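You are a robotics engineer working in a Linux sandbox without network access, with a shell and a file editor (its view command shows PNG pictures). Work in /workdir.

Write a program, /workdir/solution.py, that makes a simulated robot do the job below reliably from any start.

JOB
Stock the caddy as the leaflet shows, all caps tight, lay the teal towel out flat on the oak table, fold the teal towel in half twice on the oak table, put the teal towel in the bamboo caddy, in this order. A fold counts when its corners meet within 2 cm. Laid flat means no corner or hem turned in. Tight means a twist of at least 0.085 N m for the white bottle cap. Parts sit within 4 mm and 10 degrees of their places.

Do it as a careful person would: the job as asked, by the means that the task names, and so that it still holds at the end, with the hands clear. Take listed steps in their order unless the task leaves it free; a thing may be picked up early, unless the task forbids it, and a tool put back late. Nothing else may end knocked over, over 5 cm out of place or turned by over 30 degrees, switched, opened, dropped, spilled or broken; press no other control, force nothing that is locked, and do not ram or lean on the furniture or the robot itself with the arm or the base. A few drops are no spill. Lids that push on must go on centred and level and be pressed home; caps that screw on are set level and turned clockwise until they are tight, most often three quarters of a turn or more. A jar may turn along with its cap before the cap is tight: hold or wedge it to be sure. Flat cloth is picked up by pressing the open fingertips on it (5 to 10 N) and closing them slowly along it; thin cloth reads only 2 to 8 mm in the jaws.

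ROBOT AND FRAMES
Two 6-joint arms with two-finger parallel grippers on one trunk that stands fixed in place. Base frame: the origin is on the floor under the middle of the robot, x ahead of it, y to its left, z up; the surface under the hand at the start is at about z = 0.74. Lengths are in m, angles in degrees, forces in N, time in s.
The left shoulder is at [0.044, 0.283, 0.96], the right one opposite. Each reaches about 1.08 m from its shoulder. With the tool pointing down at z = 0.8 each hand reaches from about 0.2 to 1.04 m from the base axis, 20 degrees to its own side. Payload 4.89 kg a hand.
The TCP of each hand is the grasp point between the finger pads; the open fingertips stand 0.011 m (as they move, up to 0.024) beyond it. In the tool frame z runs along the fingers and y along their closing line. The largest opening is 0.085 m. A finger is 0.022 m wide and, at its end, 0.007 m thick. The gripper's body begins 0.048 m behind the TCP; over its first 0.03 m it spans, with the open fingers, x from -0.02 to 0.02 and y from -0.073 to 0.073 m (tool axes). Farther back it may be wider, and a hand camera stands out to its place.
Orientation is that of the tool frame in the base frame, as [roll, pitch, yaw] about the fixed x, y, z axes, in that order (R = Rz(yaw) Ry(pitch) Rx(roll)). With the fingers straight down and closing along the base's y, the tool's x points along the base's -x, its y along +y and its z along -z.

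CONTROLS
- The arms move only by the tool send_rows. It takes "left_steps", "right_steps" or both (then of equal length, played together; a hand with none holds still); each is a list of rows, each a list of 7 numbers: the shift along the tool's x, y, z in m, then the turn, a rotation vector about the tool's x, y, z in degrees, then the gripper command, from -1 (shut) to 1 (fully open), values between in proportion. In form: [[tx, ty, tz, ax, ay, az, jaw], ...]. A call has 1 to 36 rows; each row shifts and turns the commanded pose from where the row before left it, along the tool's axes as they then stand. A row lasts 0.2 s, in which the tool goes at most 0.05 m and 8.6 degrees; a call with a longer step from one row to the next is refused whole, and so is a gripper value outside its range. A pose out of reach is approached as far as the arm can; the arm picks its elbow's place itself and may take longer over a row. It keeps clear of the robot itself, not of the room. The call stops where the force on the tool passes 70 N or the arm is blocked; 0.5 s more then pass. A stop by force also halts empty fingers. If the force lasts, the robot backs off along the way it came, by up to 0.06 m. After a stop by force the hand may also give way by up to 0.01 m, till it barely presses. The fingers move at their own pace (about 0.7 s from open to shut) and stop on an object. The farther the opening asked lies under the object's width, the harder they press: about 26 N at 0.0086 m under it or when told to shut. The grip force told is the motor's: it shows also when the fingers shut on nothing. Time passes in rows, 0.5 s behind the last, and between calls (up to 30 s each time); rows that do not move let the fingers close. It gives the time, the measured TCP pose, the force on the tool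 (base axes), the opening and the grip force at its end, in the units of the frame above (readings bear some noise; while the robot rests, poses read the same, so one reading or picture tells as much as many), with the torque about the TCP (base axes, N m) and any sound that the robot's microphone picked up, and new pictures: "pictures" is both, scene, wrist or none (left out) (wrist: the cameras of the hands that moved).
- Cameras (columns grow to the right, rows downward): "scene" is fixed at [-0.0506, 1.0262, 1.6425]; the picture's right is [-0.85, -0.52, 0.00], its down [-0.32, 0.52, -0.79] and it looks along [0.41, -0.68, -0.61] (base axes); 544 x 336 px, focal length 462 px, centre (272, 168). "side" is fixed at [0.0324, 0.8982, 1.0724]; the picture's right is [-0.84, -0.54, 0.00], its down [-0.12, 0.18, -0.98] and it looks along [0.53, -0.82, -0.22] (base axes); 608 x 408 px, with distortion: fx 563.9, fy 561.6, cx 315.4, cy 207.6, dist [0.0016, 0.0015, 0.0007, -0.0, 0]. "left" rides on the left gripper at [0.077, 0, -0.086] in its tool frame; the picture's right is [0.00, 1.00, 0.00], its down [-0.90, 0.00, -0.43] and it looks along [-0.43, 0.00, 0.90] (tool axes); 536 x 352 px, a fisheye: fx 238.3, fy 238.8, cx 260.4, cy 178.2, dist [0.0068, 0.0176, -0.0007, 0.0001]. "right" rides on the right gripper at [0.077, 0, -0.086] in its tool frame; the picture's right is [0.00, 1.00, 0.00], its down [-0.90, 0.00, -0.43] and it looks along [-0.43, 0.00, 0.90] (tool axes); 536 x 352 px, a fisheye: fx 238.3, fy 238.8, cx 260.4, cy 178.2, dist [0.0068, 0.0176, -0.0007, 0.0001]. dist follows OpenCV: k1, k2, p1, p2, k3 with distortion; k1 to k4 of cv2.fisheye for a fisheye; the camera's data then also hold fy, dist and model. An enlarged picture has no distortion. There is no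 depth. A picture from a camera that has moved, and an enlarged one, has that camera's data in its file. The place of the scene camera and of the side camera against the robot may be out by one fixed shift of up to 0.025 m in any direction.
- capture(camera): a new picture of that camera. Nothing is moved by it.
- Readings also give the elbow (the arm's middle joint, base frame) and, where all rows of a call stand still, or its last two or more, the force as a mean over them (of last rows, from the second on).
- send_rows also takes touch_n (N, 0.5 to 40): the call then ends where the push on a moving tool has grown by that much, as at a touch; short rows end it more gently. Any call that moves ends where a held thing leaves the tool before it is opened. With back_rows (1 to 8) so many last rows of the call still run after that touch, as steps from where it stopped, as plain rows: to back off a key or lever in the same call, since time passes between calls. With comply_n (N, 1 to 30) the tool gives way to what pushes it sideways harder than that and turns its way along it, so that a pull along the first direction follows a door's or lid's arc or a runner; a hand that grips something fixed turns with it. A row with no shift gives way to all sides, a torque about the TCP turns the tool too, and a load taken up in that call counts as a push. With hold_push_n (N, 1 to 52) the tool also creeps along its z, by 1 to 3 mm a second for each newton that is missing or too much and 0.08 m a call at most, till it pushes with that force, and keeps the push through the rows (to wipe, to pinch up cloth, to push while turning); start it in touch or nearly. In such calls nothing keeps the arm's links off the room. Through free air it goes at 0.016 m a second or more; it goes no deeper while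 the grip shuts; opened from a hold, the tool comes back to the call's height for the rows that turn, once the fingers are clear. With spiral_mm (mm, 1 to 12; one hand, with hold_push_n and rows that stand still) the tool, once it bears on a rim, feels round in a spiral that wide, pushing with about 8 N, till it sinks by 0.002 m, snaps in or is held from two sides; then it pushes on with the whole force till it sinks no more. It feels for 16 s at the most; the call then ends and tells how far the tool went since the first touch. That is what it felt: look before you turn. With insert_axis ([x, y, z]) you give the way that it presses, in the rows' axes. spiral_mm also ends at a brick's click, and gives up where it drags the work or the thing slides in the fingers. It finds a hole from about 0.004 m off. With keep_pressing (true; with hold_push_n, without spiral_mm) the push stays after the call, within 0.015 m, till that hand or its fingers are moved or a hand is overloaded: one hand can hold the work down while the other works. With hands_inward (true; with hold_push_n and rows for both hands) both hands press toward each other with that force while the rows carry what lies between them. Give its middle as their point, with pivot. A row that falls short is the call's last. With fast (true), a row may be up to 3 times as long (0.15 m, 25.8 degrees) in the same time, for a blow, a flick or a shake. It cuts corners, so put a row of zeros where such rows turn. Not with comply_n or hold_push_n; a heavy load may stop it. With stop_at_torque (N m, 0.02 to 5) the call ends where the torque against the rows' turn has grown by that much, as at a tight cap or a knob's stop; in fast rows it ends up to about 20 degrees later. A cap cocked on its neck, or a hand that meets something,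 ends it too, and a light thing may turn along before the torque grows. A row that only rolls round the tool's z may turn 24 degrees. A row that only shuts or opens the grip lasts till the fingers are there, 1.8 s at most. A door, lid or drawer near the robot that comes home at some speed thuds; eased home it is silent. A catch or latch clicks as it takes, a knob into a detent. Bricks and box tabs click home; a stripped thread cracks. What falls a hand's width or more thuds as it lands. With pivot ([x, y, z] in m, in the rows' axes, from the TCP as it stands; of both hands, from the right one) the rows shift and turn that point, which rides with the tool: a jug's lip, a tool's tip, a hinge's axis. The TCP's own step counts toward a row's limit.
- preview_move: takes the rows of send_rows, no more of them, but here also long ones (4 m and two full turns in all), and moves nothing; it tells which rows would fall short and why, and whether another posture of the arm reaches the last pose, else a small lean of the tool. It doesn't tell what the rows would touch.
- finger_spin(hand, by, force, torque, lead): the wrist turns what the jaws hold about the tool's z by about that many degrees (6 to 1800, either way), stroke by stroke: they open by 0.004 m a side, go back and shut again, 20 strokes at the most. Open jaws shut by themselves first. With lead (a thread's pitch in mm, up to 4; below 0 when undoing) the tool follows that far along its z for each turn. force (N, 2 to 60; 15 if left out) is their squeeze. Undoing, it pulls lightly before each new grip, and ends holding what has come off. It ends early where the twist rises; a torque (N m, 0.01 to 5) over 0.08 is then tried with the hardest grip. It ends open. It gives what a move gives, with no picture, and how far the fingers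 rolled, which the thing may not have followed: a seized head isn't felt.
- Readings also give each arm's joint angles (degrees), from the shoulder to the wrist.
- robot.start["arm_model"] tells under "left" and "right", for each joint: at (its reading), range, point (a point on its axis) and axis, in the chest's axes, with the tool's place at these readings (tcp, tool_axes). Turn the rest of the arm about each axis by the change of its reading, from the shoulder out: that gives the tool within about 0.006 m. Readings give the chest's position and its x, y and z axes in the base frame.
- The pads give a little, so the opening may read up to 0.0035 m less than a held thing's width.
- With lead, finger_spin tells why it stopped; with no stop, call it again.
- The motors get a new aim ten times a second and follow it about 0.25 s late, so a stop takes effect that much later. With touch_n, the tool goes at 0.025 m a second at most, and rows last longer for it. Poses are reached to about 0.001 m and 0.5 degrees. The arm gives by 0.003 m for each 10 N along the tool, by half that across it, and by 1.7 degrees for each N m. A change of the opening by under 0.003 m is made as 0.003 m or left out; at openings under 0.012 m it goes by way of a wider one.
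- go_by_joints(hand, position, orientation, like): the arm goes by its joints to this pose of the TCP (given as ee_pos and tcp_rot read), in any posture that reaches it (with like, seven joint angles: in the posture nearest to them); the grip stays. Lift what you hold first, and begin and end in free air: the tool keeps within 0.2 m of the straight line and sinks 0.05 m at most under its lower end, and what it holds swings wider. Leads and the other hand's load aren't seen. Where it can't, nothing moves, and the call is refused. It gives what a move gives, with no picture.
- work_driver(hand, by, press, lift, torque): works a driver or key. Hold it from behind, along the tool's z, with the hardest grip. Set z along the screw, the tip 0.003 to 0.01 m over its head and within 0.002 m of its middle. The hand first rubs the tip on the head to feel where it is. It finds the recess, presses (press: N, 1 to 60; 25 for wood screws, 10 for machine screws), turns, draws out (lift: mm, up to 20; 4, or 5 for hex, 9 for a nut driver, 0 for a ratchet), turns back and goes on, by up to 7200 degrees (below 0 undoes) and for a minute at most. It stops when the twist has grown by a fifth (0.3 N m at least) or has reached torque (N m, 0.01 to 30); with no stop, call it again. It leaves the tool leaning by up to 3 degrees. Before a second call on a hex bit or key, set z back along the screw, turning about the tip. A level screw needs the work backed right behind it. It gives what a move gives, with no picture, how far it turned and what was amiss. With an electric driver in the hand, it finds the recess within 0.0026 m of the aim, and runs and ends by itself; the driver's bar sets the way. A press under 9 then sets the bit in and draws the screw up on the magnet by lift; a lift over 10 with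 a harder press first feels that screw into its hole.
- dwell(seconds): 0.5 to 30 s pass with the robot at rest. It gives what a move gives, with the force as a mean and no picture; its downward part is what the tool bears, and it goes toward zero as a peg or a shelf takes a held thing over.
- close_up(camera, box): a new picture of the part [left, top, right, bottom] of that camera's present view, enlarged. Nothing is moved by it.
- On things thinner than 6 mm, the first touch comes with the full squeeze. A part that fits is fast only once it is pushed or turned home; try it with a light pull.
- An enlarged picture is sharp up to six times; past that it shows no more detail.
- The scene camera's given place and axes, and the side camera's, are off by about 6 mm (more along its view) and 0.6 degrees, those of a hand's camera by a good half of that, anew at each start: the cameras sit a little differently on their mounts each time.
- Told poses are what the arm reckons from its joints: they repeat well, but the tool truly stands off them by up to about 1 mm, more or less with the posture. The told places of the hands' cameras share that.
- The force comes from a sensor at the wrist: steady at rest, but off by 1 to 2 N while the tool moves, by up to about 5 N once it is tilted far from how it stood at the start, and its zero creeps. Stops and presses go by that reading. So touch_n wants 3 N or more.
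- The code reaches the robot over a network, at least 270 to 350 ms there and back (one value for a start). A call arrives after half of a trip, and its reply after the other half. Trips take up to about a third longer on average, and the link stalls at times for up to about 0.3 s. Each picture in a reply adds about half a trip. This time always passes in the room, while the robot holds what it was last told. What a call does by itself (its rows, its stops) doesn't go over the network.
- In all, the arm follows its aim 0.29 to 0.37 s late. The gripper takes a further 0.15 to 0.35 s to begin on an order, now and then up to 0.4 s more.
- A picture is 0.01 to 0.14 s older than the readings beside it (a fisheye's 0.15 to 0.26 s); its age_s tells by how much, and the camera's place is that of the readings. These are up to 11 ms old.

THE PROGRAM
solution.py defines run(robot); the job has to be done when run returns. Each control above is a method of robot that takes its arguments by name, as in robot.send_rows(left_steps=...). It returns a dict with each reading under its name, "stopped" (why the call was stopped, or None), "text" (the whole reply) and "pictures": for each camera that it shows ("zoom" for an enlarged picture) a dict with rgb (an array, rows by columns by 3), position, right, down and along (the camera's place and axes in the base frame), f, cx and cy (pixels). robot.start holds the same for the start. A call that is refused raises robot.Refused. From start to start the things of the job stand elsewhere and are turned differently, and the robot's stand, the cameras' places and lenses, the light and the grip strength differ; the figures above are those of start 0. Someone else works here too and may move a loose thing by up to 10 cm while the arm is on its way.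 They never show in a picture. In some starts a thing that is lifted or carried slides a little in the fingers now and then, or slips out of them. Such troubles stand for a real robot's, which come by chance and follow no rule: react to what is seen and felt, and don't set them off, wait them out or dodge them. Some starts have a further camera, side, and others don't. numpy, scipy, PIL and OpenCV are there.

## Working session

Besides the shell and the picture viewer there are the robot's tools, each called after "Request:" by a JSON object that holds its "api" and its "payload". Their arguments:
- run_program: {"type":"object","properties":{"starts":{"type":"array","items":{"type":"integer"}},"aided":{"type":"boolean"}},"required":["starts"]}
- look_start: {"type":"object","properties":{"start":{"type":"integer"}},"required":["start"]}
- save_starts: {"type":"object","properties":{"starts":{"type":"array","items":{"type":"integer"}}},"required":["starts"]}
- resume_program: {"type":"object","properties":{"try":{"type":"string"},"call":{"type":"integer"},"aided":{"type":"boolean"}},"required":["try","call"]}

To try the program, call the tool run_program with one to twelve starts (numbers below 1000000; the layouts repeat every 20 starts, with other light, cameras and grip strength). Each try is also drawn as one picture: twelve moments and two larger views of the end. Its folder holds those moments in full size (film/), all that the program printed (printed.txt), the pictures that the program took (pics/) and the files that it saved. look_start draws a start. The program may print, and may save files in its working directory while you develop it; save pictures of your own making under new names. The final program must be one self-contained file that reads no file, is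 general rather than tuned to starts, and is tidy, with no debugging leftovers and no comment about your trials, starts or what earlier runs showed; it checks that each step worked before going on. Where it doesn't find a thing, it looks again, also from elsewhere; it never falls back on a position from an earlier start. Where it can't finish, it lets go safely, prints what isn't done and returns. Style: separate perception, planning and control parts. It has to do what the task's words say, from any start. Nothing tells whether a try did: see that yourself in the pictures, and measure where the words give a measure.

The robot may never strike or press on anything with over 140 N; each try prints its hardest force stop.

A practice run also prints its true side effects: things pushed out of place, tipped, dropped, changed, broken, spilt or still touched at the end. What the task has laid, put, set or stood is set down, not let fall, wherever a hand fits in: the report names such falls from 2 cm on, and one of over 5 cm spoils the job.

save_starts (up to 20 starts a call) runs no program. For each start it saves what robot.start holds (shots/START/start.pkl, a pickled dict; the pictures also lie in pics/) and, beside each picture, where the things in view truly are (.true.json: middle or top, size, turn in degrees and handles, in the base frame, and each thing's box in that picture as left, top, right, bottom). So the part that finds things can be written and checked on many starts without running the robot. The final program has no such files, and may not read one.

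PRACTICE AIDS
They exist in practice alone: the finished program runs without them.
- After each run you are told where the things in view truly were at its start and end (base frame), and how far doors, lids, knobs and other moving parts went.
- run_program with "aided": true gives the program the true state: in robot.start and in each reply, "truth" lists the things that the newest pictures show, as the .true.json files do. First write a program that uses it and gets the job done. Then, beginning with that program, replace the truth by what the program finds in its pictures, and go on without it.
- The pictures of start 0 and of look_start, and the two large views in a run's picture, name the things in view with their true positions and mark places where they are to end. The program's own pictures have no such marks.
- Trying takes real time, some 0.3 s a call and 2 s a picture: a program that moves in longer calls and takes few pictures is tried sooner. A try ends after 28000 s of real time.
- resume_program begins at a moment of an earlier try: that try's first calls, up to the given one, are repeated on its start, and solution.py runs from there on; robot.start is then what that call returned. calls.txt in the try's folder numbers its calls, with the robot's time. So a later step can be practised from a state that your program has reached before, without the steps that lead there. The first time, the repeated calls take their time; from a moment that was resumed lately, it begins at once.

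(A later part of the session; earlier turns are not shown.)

```bash
cd /workdir; ls; wc -l src/*.py dev/*.py; cat mk.sh lg.sh; cat src/a_head.py
```

```text
build.sh
dev
dl.py
e1.py
e10.py
e2.py
e3.py
e4.py
e5.py
e6.py
e7.py
e8.py
e9.py
ev.py
lg.sh
lib.py
log.txt
mk.sh
mont.py
mounts.pkl
om.py
pics
runs
rv.sh
shots
solution.py
src
start0
t1.py
tr.py
tr2.py
v
  195 src/a_head.py
  210 src/b_see.py
  148 src/c_parts.py
   43 src/d_table.py
  106 src/f_plan.py
  132 src/h_ctrl.py
  362 src/i_stock.py
   96 dev/base.py
   65 dev/dbg.py
   25 dev/exp.py
   34 dev/exp015.py
   14 dev/exp022.py
    5 dev/run_stock.py
  178 dev/tw.py
 1613 total
#!/bin/bash
# src/*.py + given dev files -> solution.py
cd /workdir; for f in src/*.py "${@/#/dev/}"; do cat $f; echo; echo; done | python3 -c "
import sys,re; print(re.sub(r'\n{4,}','\n\n\n',sys.stdin.read()).rstrip())" > solution.py; python3 -c "import solution"
#!/bin/bash
# lg.sh RUN_START [from to width]
f=$1; [ -f "$f" ] || f=$(ls -d runs/*_start$1* | tail -1)/log.txt
sed -E 's/ +/ /g; s/STOP:stopped in row ([0-9]+) \((left|right) hand\): the force on the tool ch[^;]*/TOUCH/; s/np.float64//g; s/array//g; s/(\.[0-9]{4})[0-9]+/\1/g; s/hold_push_n/push/; s/touch_n/tch/' "$f" | sed -n "${2:-1},${3:-\$}p" | cut -c1-${4:-170}
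"""Stock the caddy, then flatten the teal towel, fold it twice and lay it in the caddy's tray.

The file has five parts: what is known about the things, perception, planning, control, and the
job's steps, which tie the others together. Lengths are in m, angles in degrees, forces in N.
"""
import copy
from dataclasses import dataclass, field

import cv2
import numpy as np
from scipy import ndimage
from scipy.spatial.transform import Rotation

# ======================================================================================
# The things of the job
# ======================================================================================

TABLE_Z = 0.74
CADDY_TOP_Z = TABLE_Z + 0.032
CADDY_FLOOR_Z = TABLE_Z + 0.010
TOWEL_SIDE = 0.30

# Rectangles (middle, half sizes) in the caddy's frame, whose x runs from the tray to the pockets.
CADDY_BODY = ((0.0, 0.0), (0.145, 0.105))
TRAY = ((-0.040, 0.0), (0.097, 0.097))
POCKETS = {
    "brush": ((0.105, -0.070), (0.0132, 0.0132)),
    "jar": ((0.105, 0.0), (0.0302, 0.0302)),
    "bottle": ((0.105, 0.066), (0.0232, 0.0232)),
}


@dataclass(frozen=True)
class Part:
    """A solid of revolution that stands on its foot."""
    name: str
    profile: tuple       # (radius, height) from the foot to the top
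    rims: tuple          # which points of the profile are sharp rims
    face: int            # which of them bounds the face that shows from above
    tint: tuple          # that face's log(G/R) and log(B/G)
    grip_height: float   # of the grasp point over the foot
    grip_width: float

    @property
    def tinted(self):
        """Whether its flanks stand out from wood by their colour."""
        return self.name in ("brush", "bottle", "cover")

    @property
    def height(self):
        return self.profile[-1][1]

    @property
    def radius(self):
        return max(radius for radius, _ in self.profile)


BRUSH = Part("brush", ((0.011, 0.0), (0.011, 0.045), (0.0095, 0.060), (0.013, 0.077), (0.0108, 0.077),
                       (0.0108, 0.092), (0.008, 0.094)), (0, 3, 4, 5), 5, (-0.05, -0.07), 0.060, 0.025)
JAR = Part("jar", ((0.028, 0.0), (0.028, 0.059), (0.0255, 0.059), (0.0255, 0.0655), (0.0233, 0.0665)),
           (0, 1, 3, 4), 4, (-0.03, -0.05), 0.055, 0.056)
BOTTLE = Part("bottle", ((0.021, 0.0), (0.021, 0.079), (0.009, 0.091), (0.009, 0.102)),
              (0, 1, 2, 3), 1, (0.25, 0.08), 0.068, 0.042)
COVER = Part("cover", ((0.014, 0.0), (0.0138, 0.025), (0.011, 0.027)), (0, 1), 1, (-0.48, 0.13), 0.030, 0.028)
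LID = Part("lid", ((0.029, 0.0), (0.0288, 0.014)), (0, 1), 1, (-0.21, -0.35), 0.0225, 0.058)
CAP = Part("cap", ((0.0125, 0.0), (0.0125, 0.018)), (0, 1), 1, (-0.03, -0.04), 0.0265, 0.025)

BODIES = (BRUSH, JAR, BOTTLE)
CLOSURES = (COVER, LID, CAP)
# The body that each closure goes on, and the height of its foot over that body's when it is home.
SEATS = {COVER: (BRUSH, 0.075), LID: (JAR, 0.058), CAP: (BOTTLE, 0.090)}
CAP_TWIST = 0.125     # N m at the wrist: a margin over the 0.085 that counts as tight


# ======================================================================================
# Geometry
# ======================================================================================

def vec(*items):
    return np.hstack(items).astype(float)


def unit(v):
    return v / (np.linalg.norm(v, axis=-1, keepdims=True) + 1e-12)


def dist(a, b):
    return np.linalg.norm(np.subtract(a, b), axis=-1)


def cross2(a, b):
    return a[..., 0] * b[..., 1] - a[..., 1] * b[..., 0]


def left_of(d):
    return np.stack([-d[..., 1], d[..., 0]], -1)


def heading(degrees):
    return np.stack([np.cos(np.radians(degrees)), np.sin(np.radians(degrees))], -1)


def bearing(d):
    return np.degrees(np.arctan2(d[..., 1], d[..., 0]))


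def wrap(degrees, period=360):
    return (degrees + period / 2) % period - period / 2


def at_height(xy, z):
    xy = np.asarray(xy, float)
    return np.concatenate([xy[..., :2], np.full(xy.shape[:-1] + (1,), float(z))], -1)


def turn(axis, degrees):
    return Rotation.from_rotvec(np.multiply(axis, degrees), degrees=True).as_matrix()


def downward(yaw=0.0, pitch=0.0):
    """Tool axes with the fingers down; at yaw 0 they close along y, with the camera nearest the robot."""
    return turn((0, 0, 1), yaw) @ turn((0, 1, 0), pitch) @ np.diag([-1.0, 1.0, -1.0])


def yaw_of(axes):
    return wrap(bearing(axes[:2, 1]) - 90)


def tip_length(opening):
    """How far the fingertips stand beyond the grasp point."""
    return 0.024 - 0.013 * (opening / 0.085) ** 2.5


class Grid:
    """Square cells over a rectangle of the base frame's x-y plane; rows run along x."""

    def __init__(self, low, high, cell):
        self.low, self.cell = vec(low), cell
        axes = [np.arange(a, b + cell / 2, cell) for a, b in zip(low, high)]
        self.xy = np.stack(np.meshgrid(*axes, indexing="ij"), -1)
        self.shape = self.xy.shape[:2]

    @classmethod
    def around(cls, middle, half, cell):
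        return cls(vec(middle[:2]) - half, vec(middle[:2]) + half, cell)

    def read(self, values, xy):
        """The values at these places; outside, those of the nearest cell."""
        index = np.clip(np.rint((xy - self.low) / self.cell).astype(int), 0, np.subtract(self.shape, 1))
        return values[index[..., 0], index[..., 1]]

    def offsets(self, radius):
        """The offsets of a square kernel's cells from its middle."""
        steps = np.arange(-int(radius / self.cell) - 1, int(radius / self.cell) + 2) * self.cell
        return np.stack(np.meshgrid(steps, steps, indexing="ij"), -1)

    def ring_mean(self, values, inner, outer):
        r = np.linalg.norm(self.offsets(outer), axis=-1)
        kernel = ((r >= inner) & (r <= outer)).astype(np.float32)
        return cv2.filter2D(values.astype(np.float32), -1, kernel / kernel.sum())


@dataclass
class Caddy:
    middle: np.ndarray
    yaw: float

    @property
    def axes(self):
        return np.array([heading(self.yaw), heading(self.yaw + 90)])

    def place(self, local):
        return self.middle + np.asarray(local) @ self.axes

    def pocket(self, part):
        return self.place(POCKETS[part.name][0])

    def gap(self, xy):
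        """The distance of these places from the caddy's outside, 0 within it."""
        local = np.abs((xy - self.middle) @ self.axes.T)
        return np.linalg.norm(np.maximum(local - CADDY_BODY[1], 0), axis=-1)


@dataclass
class Hold:
    """How a part sits in the hand: its foot in the tool's frame, and the tool's pitch that sets it upright."""
    part: Part
    foot: np.ndarray
    pitch: float

    def pose_for(self, foot, yaw):
        axes = downward(yaw, self.pitch)
        return foot - axes @ self.foot, axes
```

```bash
cd /workdir; cat src/b_see.py src/c_parts.py src/d_table.py
```

```text
# ======================================================================================
# Perception: pictures
# ======================================================================================

OAK_TINT = np.array([-0.22, -0.33])   # log(G/R), log(B/G) of the table top in neutral light


def ramp(value, zero, one):
    return np.clip((value - zero) / (one - zero), 0.0, 1.0)


def picture_axes(picture):
    axes = np.array([picture["right"], picture["down"], picture["along"]], float).T
    return Rotation.from_matrix(axes).as_matrix()


class Mount:
    """Where a hand's camera sits: as told, and its error (shift, turn), both in the camera's axes."""

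    def __init__(self, picture, tool_pos):
        self.lever = (np.asarray(picture["position"], float) - tool_pos) @ picture_axes(picture)
        self.error = np.zeros(6)


class View:
    """A hand camera's picture, placed by the tool's pose and the camera's mount."""

    def __init__(self, picture, tool_pos, tool_rot, opening, mount, cast=None):
        self.picture, self.mount, self.told_axes = picture, mount, picture_axes(picture)
        self.tool_pos, self.tool_rot, self.opening = tool_pos, tool_rot, opening
        self.fisheye = picture.get("model") == "fisheye"
        rgb = picture["rgb"].astype(np.float32)
        self.rgb = cv2.GaussianBlur(rgb, (0, 0), 0.6 if self.fisheye else 1.2)
        self.cast = self._colour_cast() if cast is None else cast

    def _colour_cast(self):
        log = np.log(self.rgb[::4, ::4].reshape(-1, 3) + 4)
        tint = np.diff(log[log[:, 1] > 4.0], axis=1) - OAK_TINT
        cast = np.zeros(2)
        for window in (0.16, 0.10, 0.07):
            wood = tint[np.linalg.norm(tint - cast, axis=1) < window]
            if len(wood) > 200:
                cast = np.median(wood, axis=0)
        return cast

    @property
    def position(self):
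        return self.tool_pos + self.told_axes @ (self.mount.lever + self.mount.error[:3])

    def with_tool_at(self, position, axes):
        """This picture as if taken from another pose; what the hand holds looks the same from there."""
        view = copy.copy(self)
        view.told_axes = axes @ self.tool_rot.T @ self.told_axes
        view.tool_pos, view.tool_rot = position, axes
        return view

    def project(self, points):
        axes = self.told_axes @ Rotation.from_rotvec(self.mount.error[3:]).as_matrix()
        x, y, z = np.moveaxis((points - self.position) @ axes, -1, 0)
        lens = self.picture
        if self.fisheye:
            r = np.hypot(x, y) + 1e-12
            angle = np.arctan2(r, z)
            scale = angle * np.polyval([*lens["dist"][::-1], 1.0], angle ** 2) / r
        else:
            scale = 1 / np.maximum(z, 1e-6)
        return np.stack([lens["f"] * x * scale + lens["cx"] - 0.5,
                         lens.get("fy", lens["f"]) * y * scale + lens["cy"] - 0.5], -1)

    def pixel_size(self, points):
        """The length that the finest detail of the picture spans at these points."""
        return dist(points, self.position) / self.picture["f"] * (1.0 if self.fisheye else 2.0)

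    def sees(self, points):
        """Whether the points are in the picture and not behind the hand's own fingers."""
        pixel = self.project(points)
        size = np.array(self.rgb.shape[1::-1])
        seen = np.all((pixel > 3) & (pixel < size - 4), axis=-1)
        if self.fisheye:
            seen &= dist(pixel, size / 2) < 0.47 * size[0]
        eye = (self.position - self.tool_pos) @ self.tool_rot
        ray = (points - self.position) @ self.tool_rot
        for side in (0.012, -0.012):
            share = (side - eye[0]) / np.minimum(ray[..., 0], -1e-9)
            outward = np.abs(eye[1] + share * ray[..., 1]) - self.opening / 2
            back = tip_length(self.opening) + 0.003 - (eye[2] + share * ray[..., 2])
            finger = (outward > -0.003) & (back > 0) & (outward < 0.014 + 1.2 * back)
            seen &= ~((share < 1) & (finger | (back > 0.07)))
        return seen

    def sample(self, points):
        pixel = self.project(points).astype(np.float32)
        flat = pixel.reshape(-1, 2)
        flat = np.pad(flat, ((0, -len(flat) % 1024), (0, 0))).reshape(-1, 1024, 2)
        rgb = cv2.remap(self.rgb, flat, None, cv2.INTER_LINEAR, borderMode=cv2.BORDER_REPLICATE)
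        return rgb.reshape(-1, 3)[:pixel.size // 2].reshape(pixel.shape[:-1] + (3,))

    def tint(self, rgb):
        return np.diff(np.log(rgb + 4), axis=-1) - self.cast

    def contrast(self, points, normals):
        """The colour steps against the normals at points (places, trials, 3), as shares of each place's brightness."""
        step = normals * self.pixel_size(points)[..., None]
        inner, outer = self.sample(points - step), self.sample(points + step)
        return (inner - outer) / (0.5 * (inner + outer).mean((1, 2), keepdims=True) + 20)


# ======================================================================================
# Perception: the caddy, and the cameras' mounts
# ======================================================================================

def robust_fit(misfit, values, scale, pull):
    """Least squares that discounts errors beyond `scale`; `pull` draws each value toward zero."""
    for _ in range(4):
        error = misfit(values)
        slopes = np.stack([(misfit(values + step) - error) * 100 for step in np.eye(len(values)) / 100], -1)
        weighted = slopes.T / (1 + (error / scale) ** 2)
        stiffness = weighted @ slopes + np.diag(pull + 1e-6)
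        values = values - np.linalg.solve(stiffness, weighted @ error + pull * values)
    return values


def caddy_edges(spacing):
    """Points on the borders of the caddy's top face, and the directions in which that face ends."""
    points, normals = [], []
    for (middle, half), sense in [(CADDY_BODY, 1), (TRAY, -1)] + [(p, -1) for p in POCKETS.values()]:
        for side in np.array([(1, 0), (0, 1), (-1, 0), (0, -1)], float):
            span = abs(left_of(side) @ half) - 0.004
            for along in np.linspace(-span, span, max(3, int(2 * span / spacing))):
                points.append(middle + side * half + along * left_of(side))
                normals.append(sense * side)
    return np.array(points), np.array(normals)


def search_caddy(views, grid):
    """The caddy's rough pose: where the brightness steps at its height match its edges best."""
    slope, count = np.zeros(grid.shape + (2,)), np.zeros(grid.shape)
    points = at_height(grid.xy, CADDY_TOP_Z)
    for view in views:
        rgb = view.sample(points)
        tint = view.tint(rgb) - OAK_TINT
        wooden = ndimage.binary_erosion((tint[..., 1] < 0.12) & (np.abs(tint[..., 0]) < 0.25), iterations=2)
        shade = np.log(rgb.mean(-1) + 10)
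        steps = np.stack([ndimage.gaussian_filter(shade, 1.2, order=o) for o in ((1, 0), (0, 1))], -1)
        seen = view.sees(points)
        slope += np.clip(steps, -0.06, 0.06) * (seen & wooden)[..., None]
        count += seen
    slope = (slope / np.maximum(count, 1)[..., None]).astype(np.float32)
    edge_points, edge_normals = caddy_edges(0.004)
    reach = int(0.185 / grid.cell)
    best_score, best = -1.0, None
    for yaw in np.arange(-180, 180, 3.0):
        axes = Caddy(np.zeros(2), yaw).axes
        cells = np.rint(edge_points @ axes / grid.cell).astype(int) + reach
        kernel = np.zeros((2 * reach + 1, 2 * reach + 1, 2), np.float32)
        np.add.at(kernel, tuple(cells.T), -edge_normals @ axes)
        score = sum(cv2.filter2D(slope[..., k], -1, kernel[..., k], borderType=cv2.BORDER_CONSTANT)
                    for k in (0, 1))
        if score.max() > best_score:
            best_score, best = score.max(), Caddy(grid.xy.reshape(-1, 2)[score.argmax()], yaw)
    return best


def measure_caddy_edges(view, caddy, window, standing):
    """Edges found near those of the model: model points, pixels, picture normals and weights."""
    local, outward = caddy_edges(0.004)
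    points = at_height(caddy.place(local), CADDY_TOP_Z)
    normals = at_height(outward @ caddy.axes, 0)
    seen = view.sees(points - window * normals) & view.sees(points + window * normals)
    for part, foot in standing:
        seen &= ~hidden_by(part, foot, view.position, points, margin=0.004)
    shifts = np.linspace(-window, window, 41)
    line = points[:, None] + shifts[:, None] * normals[:, None]
    step = view.contrast(line, normals[:, None]).mean(-1)
    peak = step.argmax(1)
    strength = step.max(1)
    good = seen & (peak > 0) & (peak < len(shifts) - 1) & (strength > 0.04)
    crest = np.maximum(step - 0.8 * strength[:, None], 0) * (np.abs(np.arange(41) - peak[:, None]) <= 6)
    found = points + normals * (crest @ shifts / (crest.sum(1) + 1e-9))[:, None]
    pixels = view.project(found)
    across = left_of(unit(view.project(found + 0.001 * np.cross(normals, (0, 0, 1))) - pixels))
    return local[good], pixels[good], across[good], ramp(strength[good], 0.0, 0.2), seen.sum()


def fit_caddy(views, caddy, standing=(), calibrate=False, windows=(0.006, 0.003, 0.002)):
    """Refines the caddy's pose and, if asked, the camera's mount. Also gives the share of edges that fit."""
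    mount = views[0].mount
    prior = np.array([0.004, 0.004, 0.006, 0.007, 0.007, 0.007])

    def apply(values):
        if calibrate:
            mount.error = values[3:] * prior
        return Caddy(values[:2] / 100, values[2])

    def misfit(values):
        trial = apply(values)
        errors = [weight * np.sum((view.project(at_height(trial.place(local), CADDY_TOP_Z)) - pixels) * across, -1)
                  for view, (local, pixels, across, weight, _) in zip(views, edges)]
        return np.concatenate(errors)

    values = vec(caddy.middle * 100, caddy.yaw, mount.error / prior if calibrate else [])
    for window in windows:
        edges = [measure_caddy_edges(view, apply(values), window, standing) for view in views]
        if sum(len(found[0]) for found in edges) < 20:
            return caddy, 0.0
        values = robust_fit(misfit, values, scale=0.4, pull=vec(0, 0, 0, np.full(len(values) - 3, 1.0)))
    share = np.sum(np.abs(misfit(values)) < 0.6) / sum(found[-1] for found in edges)
    return apply(values), share


# ======================================================================================
# Perception: the parts
# ======================================================================================

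def hidden_by(part, foot, eye, points, margin=0.0):
    """Whether the upright part, grown by the margin, stands between the eye and the points."""
    radii, heights = np.array(part.profile).T
    levels = np.linspace(0, part.height, 40)
    share = (foot[2] + levels - eye[2]) / (points[:, 2:] - eye[2])
    crossing = eye[:2] + share[..., None] * (points[:, None, :2] - eye[:2])
    return np.any((share < 0.998) & (dist(crossing, foot[:2]) < np.interp(levels, heights, radii) + margin), axis=1)


def part_edges(part, foot, eye):
    """Points on the visible rims and flanks of the upright part, and the directions across them."""
    toward, reach = bearing(eye[:2] - foot[:2]), dist(eye[:2], foot[:2])
    points, tangents, outward = [], [], []
    for radius, height in [part.profile[k] for k in part.rims]:
        radial = heading(np.arange(0, 360, 7.5))
        points += list(at_height(radius * radial, height))
        tangents += list(at_height(left_of(radial), 0))
        outward += list(at_height(radial, 0))
    for (r0, z0), (r1, z1) in zip(part.profile, part.profile[1:]):
        for z in np.arange(z0 + 0.0015, z1 - 0.001, 0.002):
            flare = (r1 - r0) / (z1 - z0)
            radius = r0 + flare * (z - z0)
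            cosine = (radius + flare * (eye[2] - foot[2] - z)) / reach
            if abs(cosine) < 1:
                for radial in heading(toward + np.degrees(np.arccos(cosine)) * np.array([-1, 1])):
                    points.append(vec(radius * radial, z))
                    tangents.append(vec(flare * radial, 1))
                    outward.append(vec(radial, 0))
    points = foot + np.array(points)
    normals = unit(np.cross(tangents, points - eye))
    normals *= np.sign(np.sum(normals * outward, -1, keepdims=True))
    visible = ~hidden_by(part, foot, eye, points, margin=-0.0004)
    return points[visible], normals[visible]


def seen_edges(view, part, foot, standing):
    points, normals = part_edges(part, foot, view.position)
    seen = view.sees(points)
    for other, other_foot in standing:
        seen &= ~hidden_by(other, other_foot, view.position, points, margin=0.002)
    return points[seen], normals[seen]


def edge_support(view, points, normals, shifts):
    """For each shift of an outline, the sum of the edge strengths along it."""
    if not len(points):
        return np.zeros(len(shifts))
    step = np.linalg.norm(view.contrast(points[:, None] + shifts, normals[:, None]), axis=-1)
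    return np.sum(step / (step.max(1, keepdims=True) + 0.12), axis=0)


def colour_match(view, part, rgb):
    tolerance = 0.07 + 0.2 * np.hypot(*part.tint)
    return ramp(dist(view.tint(rgb), part.tint), 1.6 * tolerance, 0.8 * tolerance) * (rgb.max(-1) > 25)


def agreement(steps, floor):
    """How far the steps across an outline all point the same way, from 0 to 1."""
    return np.linalg.norm(np.mean(steps / (np.linalg.norm(steps, axis=-1, keepdims=True) + floor), axis=0))


def likeness(view, part, foot, standing=(), least=0.6):
    """How well the picture shows the part at this place, from 0 to 1; None where that place is hidden."""
    radius, height = part.profile[part.face]
    radial = at_height(heading(np.arange(0, 360, 10)), 0)
    rim, face = (foot + vec(0, 0, height) + share * radius * radial for share in (1.0, 0.6))
    seen = view.sees(rim)
    for other, other_foot in standing:
        seen &= ~hidden_by(other, other_foot, view.position, rim)
    points, normals = seen_edges(view, part, foot, standing)
    if seen.mean() < least or len(points) < 20:
        return None
    pixel = normals * view.pixel_size(points)[:, None]
    steps = view.contrast(points[:, None] + np.arange(-3, 4)[:, None] * pixel[:, None], normals[:, None])
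    strength = np.linalg.norm(steps, axis=-1)
    crest = strength[:, 2:5].max(1)
    edges = np.mean(ramp(crest, 0.03, 0.09) * ramp(crest / (strength.max(1) + 1e-6), 0.6, 0.95))
    closed = agreement(view.contrast(rim[seen, None], radial[seen, None])[:, 0], 0.04)
    beyond = 2 * (points + 0.0015 * normals) - view.position
    outer = ~hidden_by(part, foot, view.position, beyond)
    if part.tinted and outer.sum() > 10:
        inside, outside = (view.tint(view.sample((points + k * pixel)[outer])) for k in (-2, 2))
        closed = max(closed, agreement(inside - outside, 0.03))
    return np.sqrt(edges * colour_match(view, part, view.sample(face[seen])).mean()) * closed


def fit_part(views, part, foot, window, standing=()):
    """The part's foot, within the window round a guess, that the pictures' edges support best."""
    for half, cells in ((window, 8), (window / 4, 5), (window / 16, 4)):
        shifts = at_height(Grid.around((0, 0), half, half / cells).xy.reshape(-1, 2), 0)
        support = sum(edge_support(view, *seen_edges(view, part, foot, standing), shifts) for view in views)
        foot = foot + shifts[support.argmax()] * (support.max() > 0)
    return foot


def fit_hold(view, hold, shift, tilt):
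    """The held part's seat in the jaws, which may have slid along the pads or turned between them."""
    origin = np.zeros(3)
    for share in (1.0, 0.3, 0.08):
        steps = np.linspace(-share, share, 11)
        upright = view.with_tool_at(*hold.pose_for(origin, 0))
        points, normals = seen_edges(upright, hold.part, origin, ())
        trials = [Hold(hold.part, (hold.foot + shift * vec(x, 0, z)) @ turn((0, 1, 0), tilt * t), hold.pitch + tilt * t)
                  for t in (steps if tilt else (0,)) for x in steps for z in steps]
        local = (points @ upright.tool_rot)
        moved = np.stack([upright.tool_pos + (trial.foot + local @ turn((0, 1, 0), trial.pitch - hold.pitch))
                          @ upright.tool_rot.T for trial in trials], 1)
        hold = trials[edge_support(upright, points, normals, moved - points[:, None]).argmax()]
    return hold


def hold_likeness(view, hold):
    return likeness(view.with_tool_at(*hold.pose_for(np.zeros(3), 0)), hold.part, np.zeros(3), least=0.25) or 0.0


def face_response(view, part, grid, foot_z):
    """How much each cell looks like the middle of the part's top face, and whether the view can tell."""
    radius, height = part.profile[part.face]
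    points = at_height(grid.xy, foot_z + height)
    rgb = view.sample(points)
    log = np.log(rgb + 20)
    slopes = [ndimage.gaussian_filter(log, (0.8, 0.8, 0), order=order) for order in ((1, 0, 0), (0, 1, 0))]
    size = np.sqrt(sum((slope ** 2).sum(-1, keepdims=True) for slope in slopes)) + 0.04
    offsets = grid.offsets(radius + grid.cell)
    ring = np.maximum(0, 1 - np.abs(np.linalg.norm(offsets, axis=-1) - radius) / grid.cell)
    kernel = (unit(offsets) * ring[..., None] / ring.sum()).astype(np.float32)
    rim = np.linalg.norm(sum(cv2.filter2D(slopes[k] / size, -1, kernel[..., k]) for k in (0, 1)), axis=-1)
    colour = grid.ring_mean(colour_match(view, part, rgb), 0, 0.75 * radius)
    return rim * colour, grid.ring_mean(view.sees(points), 0, radius) > 0.8


def search_part(views, part, grid, allowed, standing=(), foot_z=TABLE_Z):
    """Places where the part may stand, with their likeness, the best first."""
    responses, seen = map(np.array, zip(*(face_response(view, part, grid, foot_z) for view in views)))
    score = allowed * (responses * seen).sum(0) / (seen.sum(0) + 0.5)
    found = []
    for _ in range(6):
        xy = grid.xy.reshape(-1, 2)[score.argmax()]
        if score.max() > 0.05:
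            score[dist(grid.xy, xy) < 0.015] = 0
            foot = fit_part(views, part, at_height(xy, foot_z), 0.004, standing)
            marks = [m for m in (likeness(view, part, foot, standing) for view in views) if m is not None]
            found.append((sum(marks) / max(len(marks), min(len(views), 1.5)), foot))
    return sorted(found, key=lambda item: -item[0])
# ======================================================================================
# Perception: the free table
# ======================================================================================

def towel_coloured(view, rgb):
    green, blue = np.moveaxis(view.tint(rgb), -1, 0)
    return (green > 0.14) & (blue < 0.04 + 0.05 * green) & (blue > -0.3) & (rgb.max(-1) > 20)


def largest_region(mask):
    labels, count = ndimage.label(mask)
    return labels == 1 + np.argmax(np.bincount(labels.ravel(), minlength=2)[1:]) if count else mask


class TableMap:
    """Where the table top is, and where other things stand on it. Wood and the towel count as free."""

    def __init__(self, views, ignore):
        self.grid = grid = Grid((0.05, -0.95), (1.15, 0.90), 0.005)
        points = at_height(grid.xy, TABLE_Z)
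        bare, soft, count = np.zeros((3,) + grid.shape)
        for view in views:
            rgb, seen = view.sample(points), view.sees(points)
            tint = view.tint(rgb)
            depth = tint @ OAK_TINT / (OAK_TINT @ OAK_TINT)
            wood = seen & (depth > 0.55) & (depth < 1.4) & (np.abs(cross2(tint, unit(OAK_TINT))) < 0.08)
            if wood.any():
                bare += wood & (rgb[..., 1] > 0.45 * np.median(rgb[wood, 1]))
            soft += seen & towel_coloured(view, rgb)
            count += seen
        free = (bare > 0.34 * count) | ndimage.binary_dilation(soft > 0.5 * count, iterations=2)
        for part, foot in ignore:
            free |= dist(grid.xy, foot[:2]) < part.radius + 0.3 * part.height + 0.01
        free = largest_region(ndimage.binary_opening(ndimage.median_filter(free, 3), iterations=2))
        hull = cv2.convexHull(np.argwhere(free)[:, ::-1].astype(np.int32))
        top = cv2.fillConvexPoly(np.zeros(grid.shape, np.uint8), hull, 1) > 0
        self.edge_gap = ndimage.distance_transform_edt(top) * grid.cell - 0.012
        behind = grid.xy[..., 0] > grid.xy[top, 0].mean()
        taken = ndimage.binary_opening((top | behind) & ~free, iterations=2)
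        self.thing_gap = ndimage.distance_transform_edt(~taken) * grid.cell
        # Heights are unknown: a thing is taken to rise as steeply as a standing leaflet.
        inside = ndimage.distance_transform_edt(taken, sampling=(1, 3)) * grid.cell
        self.heights = TABLE_Z + taken * np.minimum(0.015 + 2.8 * inside, 0.27)
```

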